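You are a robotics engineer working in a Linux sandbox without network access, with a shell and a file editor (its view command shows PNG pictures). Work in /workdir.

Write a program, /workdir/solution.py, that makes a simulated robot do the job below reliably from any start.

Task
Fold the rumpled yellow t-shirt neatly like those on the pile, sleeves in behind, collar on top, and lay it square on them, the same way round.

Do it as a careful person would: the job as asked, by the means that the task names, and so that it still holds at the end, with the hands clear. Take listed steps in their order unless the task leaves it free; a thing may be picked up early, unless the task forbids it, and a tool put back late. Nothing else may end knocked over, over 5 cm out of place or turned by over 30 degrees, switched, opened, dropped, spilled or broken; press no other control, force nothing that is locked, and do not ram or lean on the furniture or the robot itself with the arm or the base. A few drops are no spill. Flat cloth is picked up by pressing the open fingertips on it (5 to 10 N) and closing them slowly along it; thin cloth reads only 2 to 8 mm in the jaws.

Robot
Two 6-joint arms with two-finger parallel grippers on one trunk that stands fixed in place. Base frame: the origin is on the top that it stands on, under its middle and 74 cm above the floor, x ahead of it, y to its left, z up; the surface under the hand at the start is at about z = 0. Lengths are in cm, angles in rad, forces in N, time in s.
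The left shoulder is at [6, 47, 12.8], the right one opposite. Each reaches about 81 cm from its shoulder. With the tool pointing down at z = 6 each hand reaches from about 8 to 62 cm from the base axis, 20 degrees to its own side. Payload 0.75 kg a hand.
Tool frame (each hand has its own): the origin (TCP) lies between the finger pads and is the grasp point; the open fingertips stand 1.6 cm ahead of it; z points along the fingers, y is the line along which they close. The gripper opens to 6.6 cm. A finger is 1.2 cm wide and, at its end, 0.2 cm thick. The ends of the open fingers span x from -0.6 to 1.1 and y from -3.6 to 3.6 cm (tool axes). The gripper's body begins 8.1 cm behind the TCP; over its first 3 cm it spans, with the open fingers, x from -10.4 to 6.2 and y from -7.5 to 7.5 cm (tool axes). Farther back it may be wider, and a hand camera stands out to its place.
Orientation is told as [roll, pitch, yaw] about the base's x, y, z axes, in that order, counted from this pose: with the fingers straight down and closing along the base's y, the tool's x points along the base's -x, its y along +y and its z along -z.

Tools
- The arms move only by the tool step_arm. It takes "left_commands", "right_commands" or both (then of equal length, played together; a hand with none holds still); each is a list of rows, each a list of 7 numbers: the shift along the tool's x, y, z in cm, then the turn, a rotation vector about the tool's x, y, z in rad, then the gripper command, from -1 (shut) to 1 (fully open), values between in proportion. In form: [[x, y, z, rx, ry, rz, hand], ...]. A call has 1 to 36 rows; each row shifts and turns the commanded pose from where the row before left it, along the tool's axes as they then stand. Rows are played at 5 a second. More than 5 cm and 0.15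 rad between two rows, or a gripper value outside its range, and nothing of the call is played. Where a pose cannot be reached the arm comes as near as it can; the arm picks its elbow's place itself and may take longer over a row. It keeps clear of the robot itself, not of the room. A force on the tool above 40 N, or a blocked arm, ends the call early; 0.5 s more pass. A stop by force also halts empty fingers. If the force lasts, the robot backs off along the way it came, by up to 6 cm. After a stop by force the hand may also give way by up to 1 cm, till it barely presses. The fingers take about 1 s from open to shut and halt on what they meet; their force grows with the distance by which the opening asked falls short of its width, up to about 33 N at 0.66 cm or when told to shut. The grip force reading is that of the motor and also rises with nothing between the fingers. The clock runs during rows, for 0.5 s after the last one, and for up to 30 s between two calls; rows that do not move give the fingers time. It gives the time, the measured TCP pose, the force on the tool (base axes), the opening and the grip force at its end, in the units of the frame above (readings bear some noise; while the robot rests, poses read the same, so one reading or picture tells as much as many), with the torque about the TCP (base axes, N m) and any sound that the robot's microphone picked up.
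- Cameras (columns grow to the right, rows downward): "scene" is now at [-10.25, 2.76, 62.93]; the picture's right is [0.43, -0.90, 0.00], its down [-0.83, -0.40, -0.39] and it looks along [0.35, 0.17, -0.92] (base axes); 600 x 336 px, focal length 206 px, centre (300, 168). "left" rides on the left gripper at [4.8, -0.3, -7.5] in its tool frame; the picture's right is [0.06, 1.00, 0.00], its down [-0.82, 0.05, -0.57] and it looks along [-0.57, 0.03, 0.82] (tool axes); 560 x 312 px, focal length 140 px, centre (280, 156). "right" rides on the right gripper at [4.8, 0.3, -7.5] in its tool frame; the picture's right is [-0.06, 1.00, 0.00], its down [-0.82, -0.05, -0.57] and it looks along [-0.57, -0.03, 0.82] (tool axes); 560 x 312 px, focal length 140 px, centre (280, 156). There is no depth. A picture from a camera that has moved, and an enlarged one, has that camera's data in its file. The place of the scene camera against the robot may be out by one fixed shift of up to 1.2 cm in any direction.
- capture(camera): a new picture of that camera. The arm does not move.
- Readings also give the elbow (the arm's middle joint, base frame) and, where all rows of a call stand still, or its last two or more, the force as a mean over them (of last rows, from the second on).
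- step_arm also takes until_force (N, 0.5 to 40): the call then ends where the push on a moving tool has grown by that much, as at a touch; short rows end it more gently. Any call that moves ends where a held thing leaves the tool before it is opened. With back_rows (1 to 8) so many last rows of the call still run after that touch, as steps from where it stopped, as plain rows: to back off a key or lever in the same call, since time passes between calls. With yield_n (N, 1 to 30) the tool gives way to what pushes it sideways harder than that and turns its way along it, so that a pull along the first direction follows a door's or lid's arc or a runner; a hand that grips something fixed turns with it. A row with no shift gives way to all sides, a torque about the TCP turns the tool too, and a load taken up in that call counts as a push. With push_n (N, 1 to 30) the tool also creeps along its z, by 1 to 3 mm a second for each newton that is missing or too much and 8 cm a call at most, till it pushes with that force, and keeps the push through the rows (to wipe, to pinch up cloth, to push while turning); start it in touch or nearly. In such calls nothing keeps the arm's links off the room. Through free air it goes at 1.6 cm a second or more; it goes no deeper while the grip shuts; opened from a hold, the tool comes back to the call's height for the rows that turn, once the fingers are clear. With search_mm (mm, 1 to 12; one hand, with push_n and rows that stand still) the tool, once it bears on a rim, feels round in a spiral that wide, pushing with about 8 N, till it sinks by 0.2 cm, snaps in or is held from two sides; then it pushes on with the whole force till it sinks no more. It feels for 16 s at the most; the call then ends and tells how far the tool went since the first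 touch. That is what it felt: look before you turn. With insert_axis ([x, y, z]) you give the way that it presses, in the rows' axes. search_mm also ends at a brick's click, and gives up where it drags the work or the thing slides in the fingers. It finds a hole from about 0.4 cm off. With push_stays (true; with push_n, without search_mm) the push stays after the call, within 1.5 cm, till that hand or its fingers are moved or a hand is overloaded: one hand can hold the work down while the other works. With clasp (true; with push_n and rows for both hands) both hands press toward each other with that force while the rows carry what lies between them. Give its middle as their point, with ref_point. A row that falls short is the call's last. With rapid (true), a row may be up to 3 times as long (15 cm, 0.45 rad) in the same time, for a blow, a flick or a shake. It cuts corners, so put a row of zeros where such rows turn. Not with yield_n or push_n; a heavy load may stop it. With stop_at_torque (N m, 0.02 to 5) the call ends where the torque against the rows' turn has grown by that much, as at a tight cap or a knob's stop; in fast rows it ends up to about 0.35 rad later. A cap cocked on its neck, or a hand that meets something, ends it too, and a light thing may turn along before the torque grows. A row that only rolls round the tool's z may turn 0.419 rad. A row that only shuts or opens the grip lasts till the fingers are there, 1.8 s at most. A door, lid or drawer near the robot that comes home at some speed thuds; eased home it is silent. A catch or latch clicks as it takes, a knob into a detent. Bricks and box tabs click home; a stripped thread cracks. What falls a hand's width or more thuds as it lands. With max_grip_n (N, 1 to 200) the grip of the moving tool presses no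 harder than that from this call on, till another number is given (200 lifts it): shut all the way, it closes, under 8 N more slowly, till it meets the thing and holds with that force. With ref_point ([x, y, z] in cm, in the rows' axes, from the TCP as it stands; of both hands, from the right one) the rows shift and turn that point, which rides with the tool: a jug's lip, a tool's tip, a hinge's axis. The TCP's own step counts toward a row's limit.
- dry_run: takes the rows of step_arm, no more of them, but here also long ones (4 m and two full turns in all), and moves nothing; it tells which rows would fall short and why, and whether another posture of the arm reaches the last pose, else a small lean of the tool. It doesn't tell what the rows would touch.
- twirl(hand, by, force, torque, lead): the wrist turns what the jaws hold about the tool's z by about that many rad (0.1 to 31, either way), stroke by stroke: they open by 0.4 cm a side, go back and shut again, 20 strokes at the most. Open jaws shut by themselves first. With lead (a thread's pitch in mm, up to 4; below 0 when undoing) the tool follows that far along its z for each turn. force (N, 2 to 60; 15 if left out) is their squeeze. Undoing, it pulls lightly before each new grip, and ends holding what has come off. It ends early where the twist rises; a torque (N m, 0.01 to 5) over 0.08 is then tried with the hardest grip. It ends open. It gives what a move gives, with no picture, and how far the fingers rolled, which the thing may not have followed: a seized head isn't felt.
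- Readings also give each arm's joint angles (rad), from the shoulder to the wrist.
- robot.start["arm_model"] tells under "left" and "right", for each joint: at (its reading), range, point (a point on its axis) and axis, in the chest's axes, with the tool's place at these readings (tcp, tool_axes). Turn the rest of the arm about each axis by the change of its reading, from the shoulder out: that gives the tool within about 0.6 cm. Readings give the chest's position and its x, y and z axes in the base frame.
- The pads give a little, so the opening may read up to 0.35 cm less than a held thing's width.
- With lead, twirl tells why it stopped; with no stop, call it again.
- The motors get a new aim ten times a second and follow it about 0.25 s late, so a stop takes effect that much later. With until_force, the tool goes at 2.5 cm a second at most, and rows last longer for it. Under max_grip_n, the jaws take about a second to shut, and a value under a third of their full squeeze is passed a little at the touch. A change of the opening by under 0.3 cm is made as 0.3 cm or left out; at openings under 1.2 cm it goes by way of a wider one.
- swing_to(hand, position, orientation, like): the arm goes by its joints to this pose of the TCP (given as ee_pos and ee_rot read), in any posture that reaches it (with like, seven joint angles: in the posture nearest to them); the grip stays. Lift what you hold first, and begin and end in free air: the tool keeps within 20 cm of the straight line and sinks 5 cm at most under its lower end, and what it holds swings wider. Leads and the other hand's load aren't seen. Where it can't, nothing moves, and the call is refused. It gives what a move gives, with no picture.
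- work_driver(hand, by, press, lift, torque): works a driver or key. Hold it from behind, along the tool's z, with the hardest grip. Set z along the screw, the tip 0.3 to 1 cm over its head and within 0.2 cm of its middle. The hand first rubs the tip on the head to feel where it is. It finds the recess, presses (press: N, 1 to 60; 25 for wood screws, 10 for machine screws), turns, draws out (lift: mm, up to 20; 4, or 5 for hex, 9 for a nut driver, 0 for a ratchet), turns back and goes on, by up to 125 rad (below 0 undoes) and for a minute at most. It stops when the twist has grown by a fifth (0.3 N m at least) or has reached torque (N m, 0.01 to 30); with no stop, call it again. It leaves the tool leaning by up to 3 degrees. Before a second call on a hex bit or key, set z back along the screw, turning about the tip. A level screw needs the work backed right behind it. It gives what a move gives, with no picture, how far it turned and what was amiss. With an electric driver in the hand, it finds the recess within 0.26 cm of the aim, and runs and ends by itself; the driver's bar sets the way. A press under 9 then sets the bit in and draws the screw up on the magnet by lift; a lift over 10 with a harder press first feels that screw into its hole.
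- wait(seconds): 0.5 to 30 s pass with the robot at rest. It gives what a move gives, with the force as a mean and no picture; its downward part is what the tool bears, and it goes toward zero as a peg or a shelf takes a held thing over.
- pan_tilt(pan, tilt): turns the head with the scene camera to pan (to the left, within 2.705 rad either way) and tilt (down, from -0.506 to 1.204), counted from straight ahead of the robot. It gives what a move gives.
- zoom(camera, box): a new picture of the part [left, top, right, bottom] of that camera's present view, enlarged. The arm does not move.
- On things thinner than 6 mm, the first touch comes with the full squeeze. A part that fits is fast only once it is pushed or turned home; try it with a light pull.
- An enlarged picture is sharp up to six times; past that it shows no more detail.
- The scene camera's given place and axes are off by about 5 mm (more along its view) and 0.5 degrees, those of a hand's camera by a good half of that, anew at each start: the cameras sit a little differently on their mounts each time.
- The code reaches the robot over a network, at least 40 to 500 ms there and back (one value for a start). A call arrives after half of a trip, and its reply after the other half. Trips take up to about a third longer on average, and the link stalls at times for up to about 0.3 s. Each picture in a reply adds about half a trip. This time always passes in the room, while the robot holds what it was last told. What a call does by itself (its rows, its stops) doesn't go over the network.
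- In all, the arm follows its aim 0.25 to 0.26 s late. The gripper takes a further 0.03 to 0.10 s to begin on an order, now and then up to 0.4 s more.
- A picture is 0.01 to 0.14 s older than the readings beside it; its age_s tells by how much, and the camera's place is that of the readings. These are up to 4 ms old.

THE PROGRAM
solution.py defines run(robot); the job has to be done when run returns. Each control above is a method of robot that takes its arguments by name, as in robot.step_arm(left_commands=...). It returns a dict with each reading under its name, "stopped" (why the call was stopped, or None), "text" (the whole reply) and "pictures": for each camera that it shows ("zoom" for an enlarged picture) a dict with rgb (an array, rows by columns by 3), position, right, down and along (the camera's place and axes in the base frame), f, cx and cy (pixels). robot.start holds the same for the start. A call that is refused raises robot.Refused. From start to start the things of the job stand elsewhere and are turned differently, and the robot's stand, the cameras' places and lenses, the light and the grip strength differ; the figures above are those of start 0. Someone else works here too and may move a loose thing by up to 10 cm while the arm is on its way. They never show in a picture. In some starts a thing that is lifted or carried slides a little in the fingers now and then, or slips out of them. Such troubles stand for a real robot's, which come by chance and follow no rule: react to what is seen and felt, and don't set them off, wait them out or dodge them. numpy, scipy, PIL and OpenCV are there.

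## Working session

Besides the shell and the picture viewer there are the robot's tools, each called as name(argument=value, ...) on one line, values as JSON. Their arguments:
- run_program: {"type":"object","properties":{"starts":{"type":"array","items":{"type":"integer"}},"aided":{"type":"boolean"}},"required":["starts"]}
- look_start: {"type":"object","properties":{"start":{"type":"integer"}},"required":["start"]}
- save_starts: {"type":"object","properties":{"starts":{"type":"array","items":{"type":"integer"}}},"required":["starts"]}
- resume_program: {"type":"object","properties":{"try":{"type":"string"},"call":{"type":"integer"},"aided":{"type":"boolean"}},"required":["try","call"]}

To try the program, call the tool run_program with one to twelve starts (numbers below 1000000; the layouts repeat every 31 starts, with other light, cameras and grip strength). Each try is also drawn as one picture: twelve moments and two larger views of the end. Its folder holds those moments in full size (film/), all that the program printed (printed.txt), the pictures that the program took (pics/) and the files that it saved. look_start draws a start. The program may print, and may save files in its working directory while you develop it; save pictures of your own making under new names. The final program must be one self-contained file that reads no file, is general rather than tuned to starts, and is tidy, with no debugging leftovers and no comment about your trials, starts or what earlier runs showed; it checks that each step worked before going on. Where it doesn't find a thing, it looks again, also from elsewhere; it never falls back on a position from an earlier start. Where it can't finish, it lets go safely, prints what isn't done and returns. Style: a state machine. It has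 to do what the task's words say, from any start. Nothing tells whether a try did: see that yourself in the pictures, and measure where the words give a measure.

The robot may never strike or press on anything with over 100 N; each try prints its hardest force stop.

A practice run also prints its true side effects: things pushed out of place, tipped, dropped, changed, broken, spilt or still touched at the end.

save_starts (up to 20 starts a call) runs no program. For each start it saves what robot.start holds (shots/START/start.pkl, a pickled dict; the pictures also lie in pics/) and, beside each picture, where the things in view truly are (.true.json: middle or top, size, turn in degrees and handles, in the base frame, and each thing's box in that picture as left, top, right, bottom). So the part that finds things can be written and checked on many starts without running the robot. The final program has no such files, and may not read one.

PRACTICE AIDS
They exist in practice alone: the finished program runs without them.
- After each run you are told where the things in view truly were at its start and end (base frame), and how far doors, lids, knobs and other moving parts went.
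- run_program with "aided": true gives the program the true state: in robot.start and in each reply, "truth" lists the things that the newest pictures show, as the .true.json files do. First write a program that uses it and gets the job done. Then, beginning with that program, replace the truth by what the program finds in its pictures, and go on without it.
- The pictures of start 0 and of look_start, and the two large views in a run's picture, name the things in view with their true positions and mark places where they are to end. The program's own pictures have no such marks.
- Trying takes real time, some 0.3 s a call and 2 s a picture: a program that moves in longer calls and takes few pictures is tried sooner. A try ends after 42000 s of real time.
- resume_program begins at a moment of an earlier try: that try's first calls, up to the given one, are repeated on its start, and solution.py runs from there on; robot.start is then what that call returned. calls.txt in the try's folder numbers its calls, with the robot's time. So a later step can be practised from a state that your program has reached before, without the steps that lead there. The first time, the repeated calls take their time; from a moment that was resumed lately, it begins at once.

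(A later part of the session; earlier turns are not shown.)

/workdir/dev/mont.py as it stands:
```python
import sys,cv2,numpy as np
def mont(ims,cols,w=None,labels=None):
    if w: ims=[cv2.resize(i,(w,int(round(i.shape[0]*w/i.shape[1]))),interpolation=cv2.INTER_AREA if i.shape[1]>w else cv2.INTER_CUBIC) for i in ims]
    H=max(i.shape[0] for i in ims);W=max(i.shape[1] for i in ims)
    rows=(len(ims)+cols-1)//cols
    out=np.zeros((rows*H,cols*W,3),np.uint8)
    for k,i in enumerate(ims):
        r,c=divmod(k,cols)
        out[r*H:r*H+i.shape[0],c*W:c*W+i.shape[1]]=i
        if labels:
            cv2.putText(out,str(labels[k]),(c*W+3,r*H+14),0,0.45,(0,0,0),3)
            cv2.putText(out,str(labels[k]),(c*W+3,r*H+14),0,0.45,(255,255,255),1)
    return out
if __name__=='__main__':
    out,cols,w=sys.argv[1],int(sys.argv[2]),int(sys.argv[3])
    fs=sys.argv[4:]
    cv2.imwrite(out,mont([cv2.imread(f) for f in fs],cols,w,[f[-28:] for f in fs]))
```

```bash
cd /workdir; ls runs | grep 013; for s in 4 5 9 14 24 30 16 1 3; do echo "== $s"; tail -n 3 runs/013_start$s/log.txt | cut -c1-220; done; grep -h SLOW runs/013_start*/log.txt
```

```text
013_start1
013_start14
013_start16
013_start18
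013_start24
013_start25
013_start28
013_start3
013_start30
013_start4
013_start5
013_start9
== 4
[12] 12s/56 look area 359 print 0 collar 0.33 hems [55.0]
[12] 12s/56 SHAKE_OUT
   plan [(14.8, 0.3), (18.4, 0.8)] ['left', ([30.0, 22.0], 45)] {'l': [(-50, 10), (-50, 72), (-50, 12)]}
== 5
[12] 12s/53 look area 352 print 0 collar 0.30 hems [51.6]
[12] 12s/53 SHAKE_OUT
   plan [(7.7, 0.3), (15.1, 0.7)] ['left', ([34.0, 17.0], 38)] {'l': [(-61, 20), (-61, 72), (-51, 12)]}
== 9
[79] 169s/6586 look area 861 print 63 | folded (1, -1) len 42.7 top 1.6 hem(r 0.17 s 0.24) side-1(8.5..8.4 r 0.24 b 0.7) side1(11.8..11.7 r 0.52 b 0.5) print [  2.1 -13.4]
[79] 169s/6586 LAY_ON_PILE
   plan [(0.0, 1.4)] [] {'l': [(-56, 30), (-56, 36)], 'r': [(124, 35), (124, 72)]}
== 14
[12] 11s/47 look area 361 print 0 collar 0.35 hems [55.2]
[12] 11s/47 SHAKE_OUT
   plan [(4.0, 0.3), (11.2, 0.8)] ['left', ([34.0, 17.0], 38)] {'l': [(-56, 20), (-56, 72), (-56, 12)]}
== 24
[71] 162s/7292 look area 1175 print 52 | folded (1,) len 41.9 top 1.2 hem(r 0.28 s -0.06) side-1(15.2..15.3 r 0.41 b 0.8) side1(10.6..11.0 r 0.12 b 0.2) print [ -0.7 -14.4]
[71] 162s/7292 FOLD_SECOND_SIDE
   plan [(0.0, 0.6), (116.2, 1149.2)] [] {'l': [(37, 5), (37, 24), (37, 12)], 'r': [(37, 0), (37, 0), (37, 0)]}
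== 30
[12] 14s/57 look area 357 print 0 collar 0.31 hems [52.3]
[12] 14s/57 SHAKE_OUT
   plan [(13.7, 0.3), (18.1, 0.6)] ['left', ([34.0, 22.0], 45)] {'l': [(-65, 20), (-65, 72), (-55, 12)]}
== 16
   plan [(6.0, 3.4), (3.0, 2.5)] [([33.0, 4.0], -7)] {'r': [(-6, 15), (67, 48), (67, 12)], 'l': [(-108, 45), (-34, 24), (-34, 12)]}
     press r r=31 tilt=15 z2.8 lag-0.1 F3 > z0.4 lag0.5 F18 > z0.4 lag0.5 F15 err [0.3 0.4] w=0.34 4.2s
     press l r=65 tilt=45 z2.2 lag-0.7 F2 > z1.7 lag1.1 F12 > z1.7 lag-0.2 F5 err [-0.1 -0.3] w=0.28 4.2s
== 1
[12] 10s/48 look area 348 print 0 collar 0.31 hems [42.7]
[12] 10s/48 SHAKE_OUT
   plan [(83.0, 2.0), (45.1, 0.7)] ['right', ([24.0, -27.0], -68)] {'r': [(12, 10), (42, 72), (42, 12)]}
== 3
[54] 116s/5766 look area 495 print 16 collar 0.30 hems [51.2]
[54] 116s/5766 SHAKE_OUT
   plan [(51.3, 3042.4), (28.2, 0.3)] ['right', ([27.0, -25.0], -60)] {'r': [(4, 0), (34, 72), (34, 12)]}
   SLOW 15 step_arm 2.9 s sim 384 s real
   SLOW 16 step_arm 3.9 s sim 450 s real
   SLOW 23 step_arm 7.1 s sim 521 s real
   SLOW 26 step_arm 7.1 s sim 441 s real
   SLOW 44 step_arm 6.9 s sim 540 s real
   SLOW 16 step_arm 2.9 s sim 442 s real
   SLOW 17 step_arm 4.2 s sim 432 s real
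   SLOW 25 step_arm 7.1 s sim 482 s real
   SLOW 34 step_arm 8.1 s sim 485 s real
   SLOW 37 step_arm 7.5 s sim 508 s real
   SLOW 55 step_arm 6.4 s sim 333 s real
   SLOW 15 step_arm 3.3 s sim 420 s real
   SLOW 16 step_arm 4.4 s sim 493 s real
   SLOW 44 step_arm 4.2 s sim 342 s real
   SLOW 53 step_arm 7.6 s sim 413 s real
   SLOW 15 step_arm 2.7 s sim 365 s real
   SLOW 16 step_arm 4.0 s sim 455 s real
   SLOW 33 step_arm 7.0 s sim 396 s real
   SLOW 38 step_arm 8.6 s sim 400 s real
   SLOW 54 step_arm 7.1 s sim 432 s real
   SLOW 68 step_arm 4.5 s sim 377 s real
   SLOW 72 step_arm 5.1 s sim 486 s real
   SLOW 15 step_arm 3.6 s sim 524 s real
   SLOW 16 step_arm 3.8 s sim 391 s real
   SLOW 62 step_arm 7.0 s sim 500 s real
   SLOW 16 step_arm 4.1 s sim 409 s real
   SLOW 23 step_arm 7.1 s sim 413 s real
   SLOW 26 step_arm 7.3 s sim 465 s real
   SLOW 15 step_arm 3.4 s sim 417 s real
   SLOW 16 step_arm 4.1 s sim 517 s real
   SLOW 61 step_arm 7.3 s sim 399 s real
   SLOW 72 step_arm 7.5 s sim 511 s real
```

```bash
cd /workdir; ls runs/013_start4 runs/013_start25; head -24 runs/013_start25/calls.txt | tr '\n' ';'; echo; grep -v "carry" runs/013_start25/log.txt | cut -c1-250
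```

```text
runs/013_start25:
calls.txt
d01_look_shake_out.png
d02_look_lay_by_shoulders.png
d03_look_fold_first_side.png
d04_look_fold_second_side.png
d05_look_lay_on_pile.png
d06_above.png
d07_above_left.png
d08_above_right.png
d09_onpile.png
d10_end.png
d11_side.png
film
film.png
log.txt
pics
printed.txt
solution.py

runs/013_start4:
d01_look_shake_out.png
log.txt
pics
printed.txt
solution.py
1 1.8 s pan_tilt;2 3.1 s step_arm;3 3.5 s capture;4 6.3 s step_arm;5 6.5 s zoom;6 7.0 s zoom;7 9.3 s step_arm;8 9.6 s zoom;9 10.0 s zoom;10 12.3 s step_arm;11 12.7 s capture;12 13.7 s zoom;13 18.7 s step_arm;14 20.1 s step_arm;15 22.8 s step_arm;16 26.8 s step_arm;17 29.5 s step_arm;18 32.1 s step_arm;19 32.3 s capture;20 32.7 s zoom;21 37.4 s step_arm;22 38.6 s step_arm;23 41.2 s step_arm;24 43.9 s step_arm;
{'SECOND_FOLD_RISE': [(1, 5), (4, 10), (8, 15), (12, 17.5), (19, 17.5)]}
[0] 0s/0 CALIBRATE
   cal [0.0462, 0.4318, 0.5409, 0.0, -0.0034, -0.0038]
   pile [ 24.2 -21.5] 23 strips {'1l': (3.7, [33.0, 12.0], 38), '1r': (9.6, [17.0, 12.0], -68), '-1l': (8.6, [31.0, 15.0], 38), '-1r': (7.2, [27.0, 15.0], -60)}
[12] 12s/54 look area 358 print 0 collar 0.33 hems [50.9]
[12] 12s/54 SHAKE_OUT
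   plan [(6.2, 0.4), (14.0, 0.8)] ['left', ([34.0, 17.0], 38)] {'l': [(-49, 10), (-49, 72), (-49, 12)]}
   SLOW 15 step_arm 2.7 s sim 365 s real
     press l r=40 tilt=10 z3.6 lag0.6 F2 > z0.6 lag1.3 F16 > z0.5 lag1.1 F14 err [-0.2 -0.9] w=0.41 4.1s
   SLOW 16 step_arm 4.0 s sim 455 s real
   plan [(6.0, 0.5), (17.4, 0.7)] [] {'l': [(-49, 12), (-12, 48), (-12, 12)], 'r': [(51, 15), (88, 24), (88, 12)]}
     press r r=58 tilt=15 z2.3 lag-0.6 F4 > z0.6 lag0.2 F10 > z0.6 lag-0.0 F7 err [0.2 0.2] w=0.37 3.8s
[30] 56s/2557 look area 994 print 26 collar 0.13 hems [13.1, 20.3]
[30] 56s/2557 LAY_BY_SHOULDERS
   plan [(129.0, 828.9), (6.3, 1.0)] [([31.0, 12.0], 7)] {'r': [(80, 40), (62, 48), (62, 36)], 'l': [(-41, 15), (-60, 24), (-60, 12)]}
   SLOW 33 step_arm 7.0 s sim 396 s real
     press r r=67 tilt=40 z2.7 lag-0.2 F3 > z0.0 lag0.0 F3 > z0.1 lag0.4 F6 err [-0.1  0.3] w=0.22 8.4s
     press l r=30 tilt=15 z3.2 lag0.3 F3 > z0.5 lag1.1 F16 > z0.5 lag0.8 F15 err [ 0.2 -0.5] w=0.26 8.4s
   SLOW 38 step_arm 8.6 s sim 400 s real
[41] 93s/3933 look area 1366 print 61 collar 0.13 hems [0.6, 15.3] | folded () len 42.1 top 1.1 hem(r 0.16 s -0.04) side-1(16.0..15.3 r 0.09 b 0.2) side1(15.5..15.4 r 0.06 b 0.1) print [ -0.  -14.3]
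[41] 93s/3933 FOLD_FIRST_SIDE
   plan [(3.9, 1.9), (10.8, 3.4), (10.5, 9.5), (94.6, 568.5)] [1, ([33.0, 12.0], 38)] {'l': [(8, 30), (38, 12), (38, 12)], 'r': [(8, 5), (38, 84), (38, 24)]}
     press l r=61 tilt=30 z2.8 lag-0.1 F2 > z0.2 lag0.3 F6 > z0.1 lag0.4 F6 err [ 0.2 -0. ] w=0.26 4.5s
     press r r=47 tilt=5 z2.7 lag-0.2 F3 > z0.3 lag0.3 F16 > z0.3 lag0.4 F10 err [0.2 0.2] w=0.33 4.5s
     laid [48] 115s/5102 l err[ 0.1 -0.2 -0.2] w0.22 | r err[ 0.1 -0.3  0.2] w0.30
[51] 120s/5237 look area 1188 print 66 | folded (1,) len 42.6 top 1.0 hem(r 0.09 s -0.02) side-1(16.0..15.2 r 0.04 b 0.1) side1(10.6..10.4 r 0.15 b 0.2) print [ -0.1 -14. ]
[51] 120s/5237 FOLD_SECOND_SIDE
   plan [(0.0, 0.6), (126.3, 1293.4)] [] {'l': [(39, 0), (39, 24), (39, 0)], 'r': [(39, 0), (39, 0), (39, 0)]}
   SLOW 54 step_arm 7.1 s sim 432 s real
     press l r=40 tilt=0 z3.5 lag0.6 F2 > z0.3 lag1.1 F14 > z0.3 lag1.2 F16 err [ 0.6 -0.1] w=0.37 8.7s
     press r r=52 tilt=0 z2.5 lag-0.4 F3 > z0.4 lag0.2 F11 > z0.4 lag0.2 F9 err [0.5 0.1] w=0.30 8.7s
     laid [57] 141s/6203 l err[-0.  -0.   0.5] w0.33 | r err[ 0.1  0.1 -0.2] w0.30
[61] 147s/6375 look area 861 print 64 | folded (1, -1) len 42.5 top 1.1 hem(r 0.09 s 0.01) side-1(8.8..9.3 r 0.22 b 0.8) side1(10.6..11.1 r 0.12 b 0.5) print [  0.8 -13.9]
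[61] 147s/6375 LAY_ON_PILE
   plan [(0.0, 1.5)] [] {'l': [(-52, 30), (-52, 36)], 'r': [(118, 30), (118, 72)]}
     press l r=37 tilt=30 z3.8 lag0.7 F2 > z0.7 lag1.4 F16 > z0.7 lag1.3 F12 err [ 0.4 -0.8] w=0.63 4.7s
     press r r=59 tilt=30 z2.8 lag-0.3 F2 > z0.4 lag0.1 F3 > z0.1 lag0.1 F5 err [0.1 0.1] w=0.37 4.7s
   SLOW 68 step_arm 4.5 s sim 377 s real
   SLOW 72 step_arm 5.1 s sim 486 s real
     laid [73] 174s/8167 l err[ 0.1  0.  -0.3] w0.52 | r err[ 0.1  0.1 -0.1] w0.33
[74] 174s/8200 CHECK_PILE
   END pile [24.23, -21.54, 0.4] State.DONE
[78] 181s/8437 DONE
The shirt lies folded on the pile.
FINISHED [81] 187s/8451 setbacks 0
```

```bash
cd /workdir; cat dev/sheet.py; python dev/sheet.py 013 25 '.' 5 330
```

```text
import sys,glob,cv2,numpy as np,re
sys.path.insert(0,'/workdir/dev')
from mont import mont
# sheet.py run starts(comma) regex cols width
run,starts,pat,cols,w=sys.argv[1],sys.argv[2].split(','),sys.argv[3],int(sys.argv[4]),int(sys.argv[5])
ims=[];lab=[]
for s in starts:
    for f in sorted(glob.glob(f'/workdir/runs/{run}_start{s}/d[0-9]*.png')):
        n=f.split('/')[-1][1:-4]
        if re.search(pat,n): im=cv2.imread(f); ims.append(cv2.resize(im,(w,w),interpolation=cv2.INTER_AREA)); lab.append(f'{s}:{n}')
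cv2.imwrite('/workdir/view/a.png',mont(ims,cols,None,lab)); print(len(ims))
11
```

View /workdir/view/a.png

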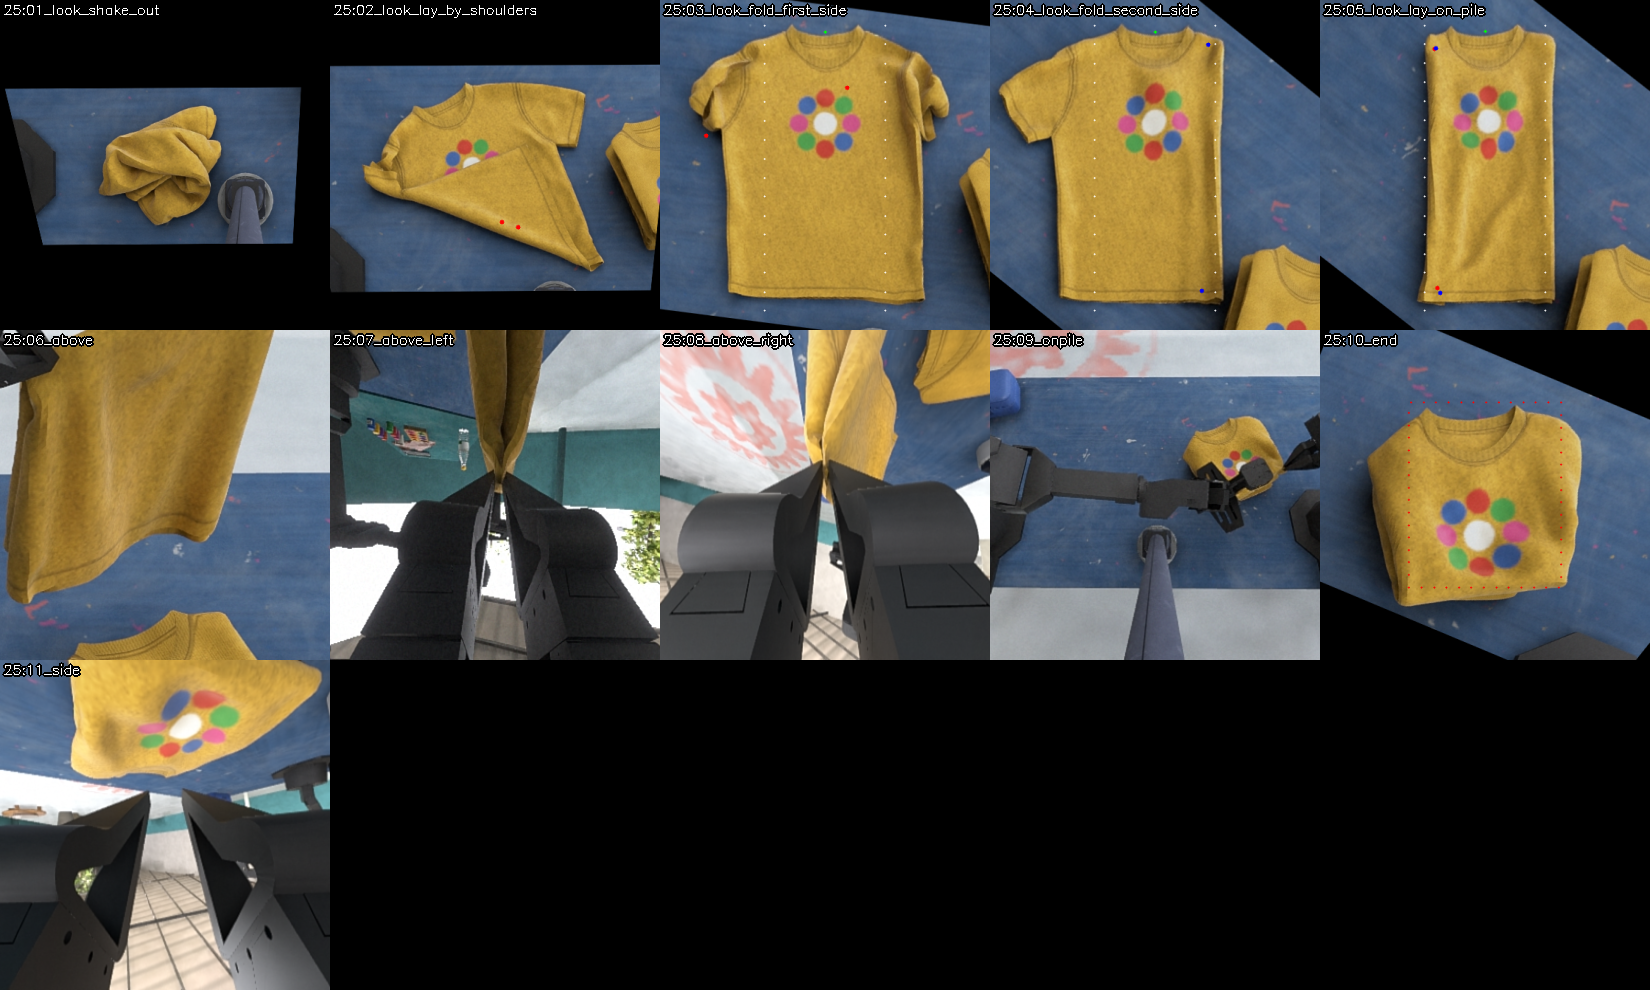

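```bash
cd /workdir; ls runs/013_start25/film runs/013_start25/pics | tr '\n' ' '; python - <<'EOF'
import cv2,glob,numpy as np
R='/workdir/runs/013_start25/'
fs=sorted(glob.glob(R+'pics/*.png')); print(len(fs))
ims=[cv2.resize(cv2.imread(f),(600,336)) for f in fs[-9:]]
for im,f in zip(ims,fs[-9:]): cv2.putText(im,f.split('/')[-1],(5,15),0,.5,(0,0,255),1)
cv2.imwrite('/workdir/view/a.png',np.vstack([np.hstack(ims[i:i+3]) for i in (0,3,6)]))
EOF
grep -A12 "LAY_ON_PILE" runs/013_start25/log.txt | grep carry | cut -c1-200
```

```text
runs/013_start25/film: 00_0s.png 01_13s.png 02_32s.png 03_44s.png 04_56s.png 05_76s.png 06_93s.png 07_113s.png 08_126s.png 09_147s.png 10_172s.png 11_187s.png  runs/013_start25/pics: 000_left.json 000_left.png 000_right.json 000_right.png 000_scene.json 000_scene.png 003_scene.json 003_scene.png 005_zoom.json 005_zoom.png 006_zoom.json 006_zoom.png 009_zoom.json 009_zoom.png 010_zoom.json 010_zoom.png 012_scene.json 012_scene.png 013_zoom.json 013_zoom.png 023_scene.json 023_scene.png 024_zoom.json 024_zoom.png 037_scene.json 037_scene.png 038_zoom.json 038_zoom.png 053_scene.json 053_scene.png 054_zoom.json 054_zoom.png 067_scene.json 067_scene.png 068_zoom.json 068_zoom.png 080_scene.json 080_scene.png 081_zoom.json 081_zoom.png 088_scene.json 088_scene.png 090_zoom.json 090_zoom.png 091_left.json 091_left.png 092_right.json 092_right.png 096_scene.json 096_scene.png 099_scene.json 099_scene.png 100_zoom.json 100_zoom.png 102_right.json 102_right.png 28
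     carry [66] 163s/6959 l [37.7 25.1 23.9] lag[-0.3 -0.1 -0.1] w0.59 q[ 0.4 -0.2  1.8  0.5  1.1 -0.7] | r [47.1 12.5 22.7] lag[-1.2  0.5 -1.3] w0.37 q[ 0.9  0.7  1.   0.9  0.4 -1.8]
     carry [68] 167s/7363 l [38.4 -6.2 29.5] lag[ 0.3  0.3 -0.7] w0.52 q[ 0.9  0.3  1.2  0.4  0.6 -0.4] | r [ 44.7 -21.5  29. ] lag[-0.1  0.4 -1.2] w0.33 q[ 0.4  0.1  1.4  0.5  1.3 -1.4]
     carry [72] 172s/7945 l [ 17.  -15.5  10.9] lag[ 0.9  0.4 -0.3] w0.52 q[ 1.4  0.6  1.1 -0.2  0.8  0.4] | r [ 22.7 -31.2  11.4] lag[0.1 0.1 0.2] w0.33 q[ 0.2 -0.6  2.5  0.7  1.1 -1.9]
     carry [73] 174s/8167 l [ 11.6 -17.9   7.7] lag[ 1.1  0.4 -0.6] w0.52 q[ 1.6  0.7  1.1 -0.3  0.8  0.5] | r [ 18.2 -33.2   7.9] lag[0.2 0.2 0.2] w0.33 q[ 0.1 -0.5  2.6  0.7  1.2 -2. ]
```

View /workdir/view/a.png

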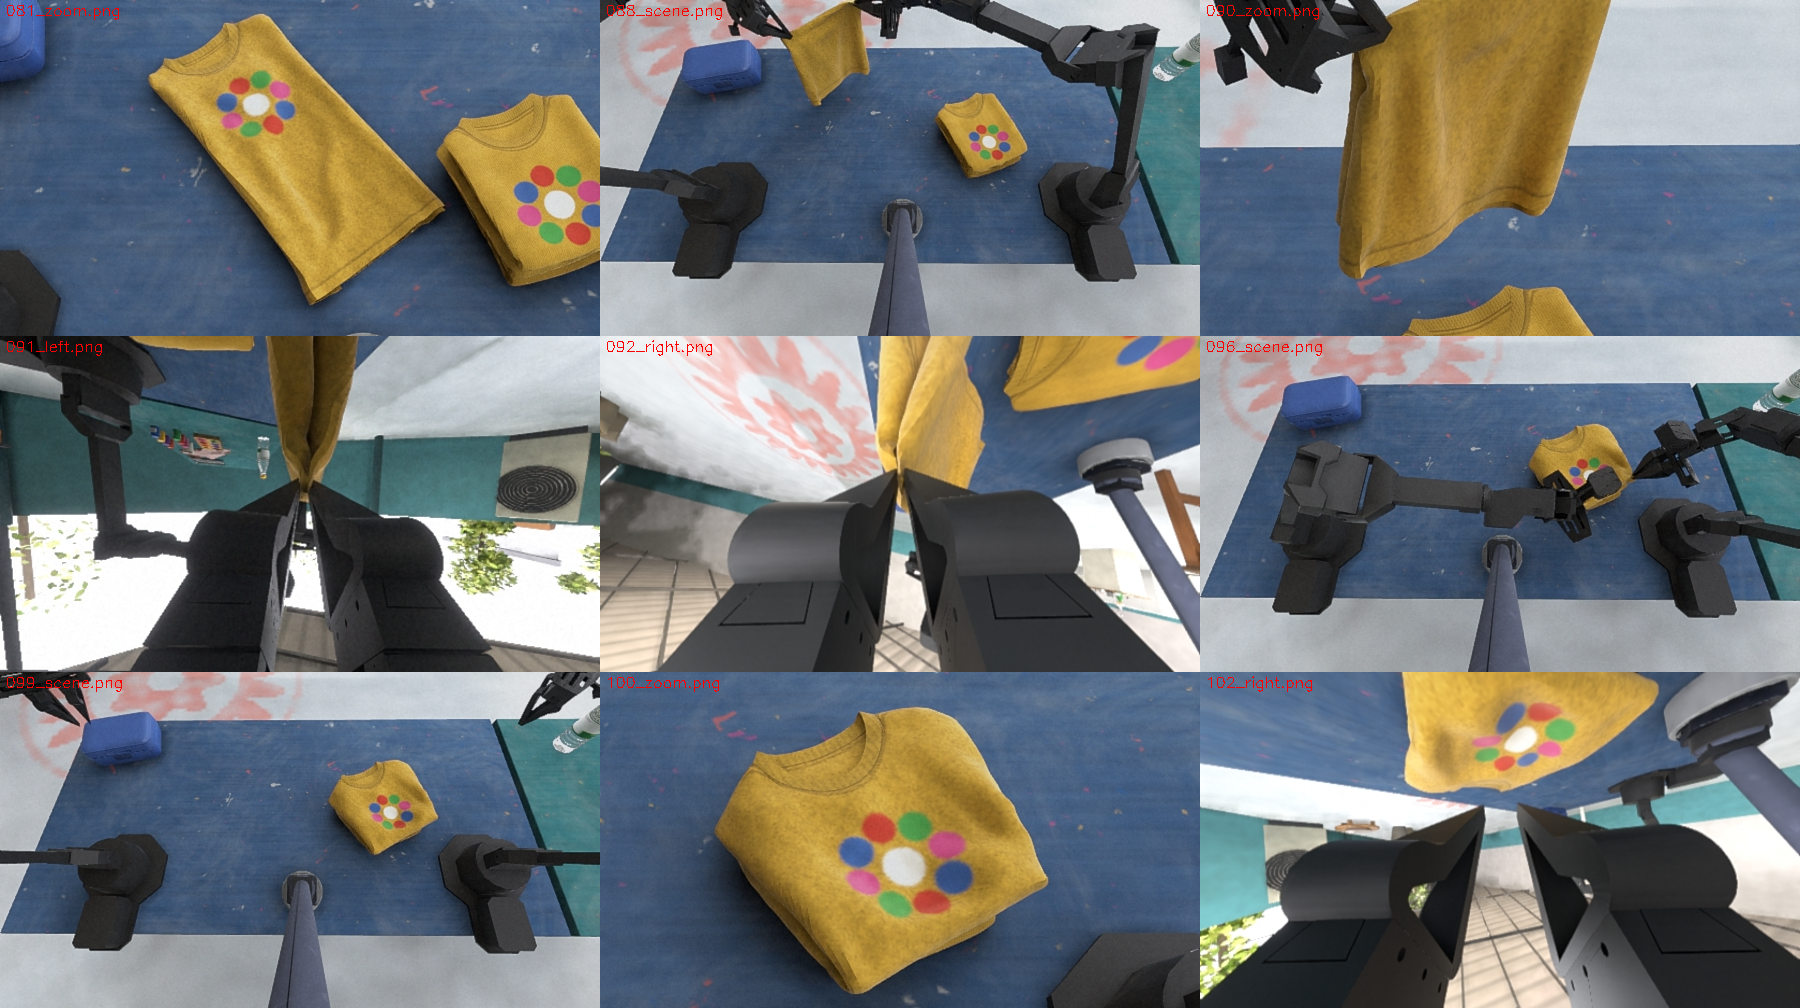

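```bash
cd /workdir; ls; ls runs | tail -30; wc -l src/*.py dev/*.py
```

```text
dev
old
pics
runs
shots
solution.py
src
start0
view
012_start0
012_start1
012_start10
012_start11
012_start16
012_start17
012_start18
012_start3
012_start30
013_start1
013_start14
013_start16
013_start18
013_start24
013_start25
013_start28
013_start3
013_start30
013_start4
013_start5
013_start9
fake_start0
fake_start1
fake_start10
fake_start13
fake_start18
fake_start23
fake_start25
fake_start28
fake_start30
   162 src/a_geometry.py
   114 src/b_motion.py
   116 src/c_vision.py
   127 src/d_pattern.py
   231 src/e_room.py
   161 src/f_plan.py
   115 src/g_hands.py
   210 src/h_survey.py
   388 src/i_job.py
     7 dev/build.py
  1815 dev/devsol.py
    17 dev/draw.py
     4 dev/ed.py
   202 dev/exp7.py
   188 dev/exp8.py
   188 dev/exp9.py
    36 dev/fake.py
    17 dev/fk.py
   128 dev/layer.py
    47 dev/layouts.py
   122 dev/lib.py
    22 dev/mkset.py
    17 dev/mont.py
    57 dev/puppet.py
    11 dev/sheet.py
  1624 dev/sol.py
    32 dev/spy.py
    18 dev/t_cal.py
    30 dev/t_collar.py
     8 dev/t_fit.py
    22 dev/t_floor.py
    10 dev/t_show.py
    14 dev/t_tab.py
    26 dev/tipcal.py
     6 dev/variants.py
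  6292 total
```

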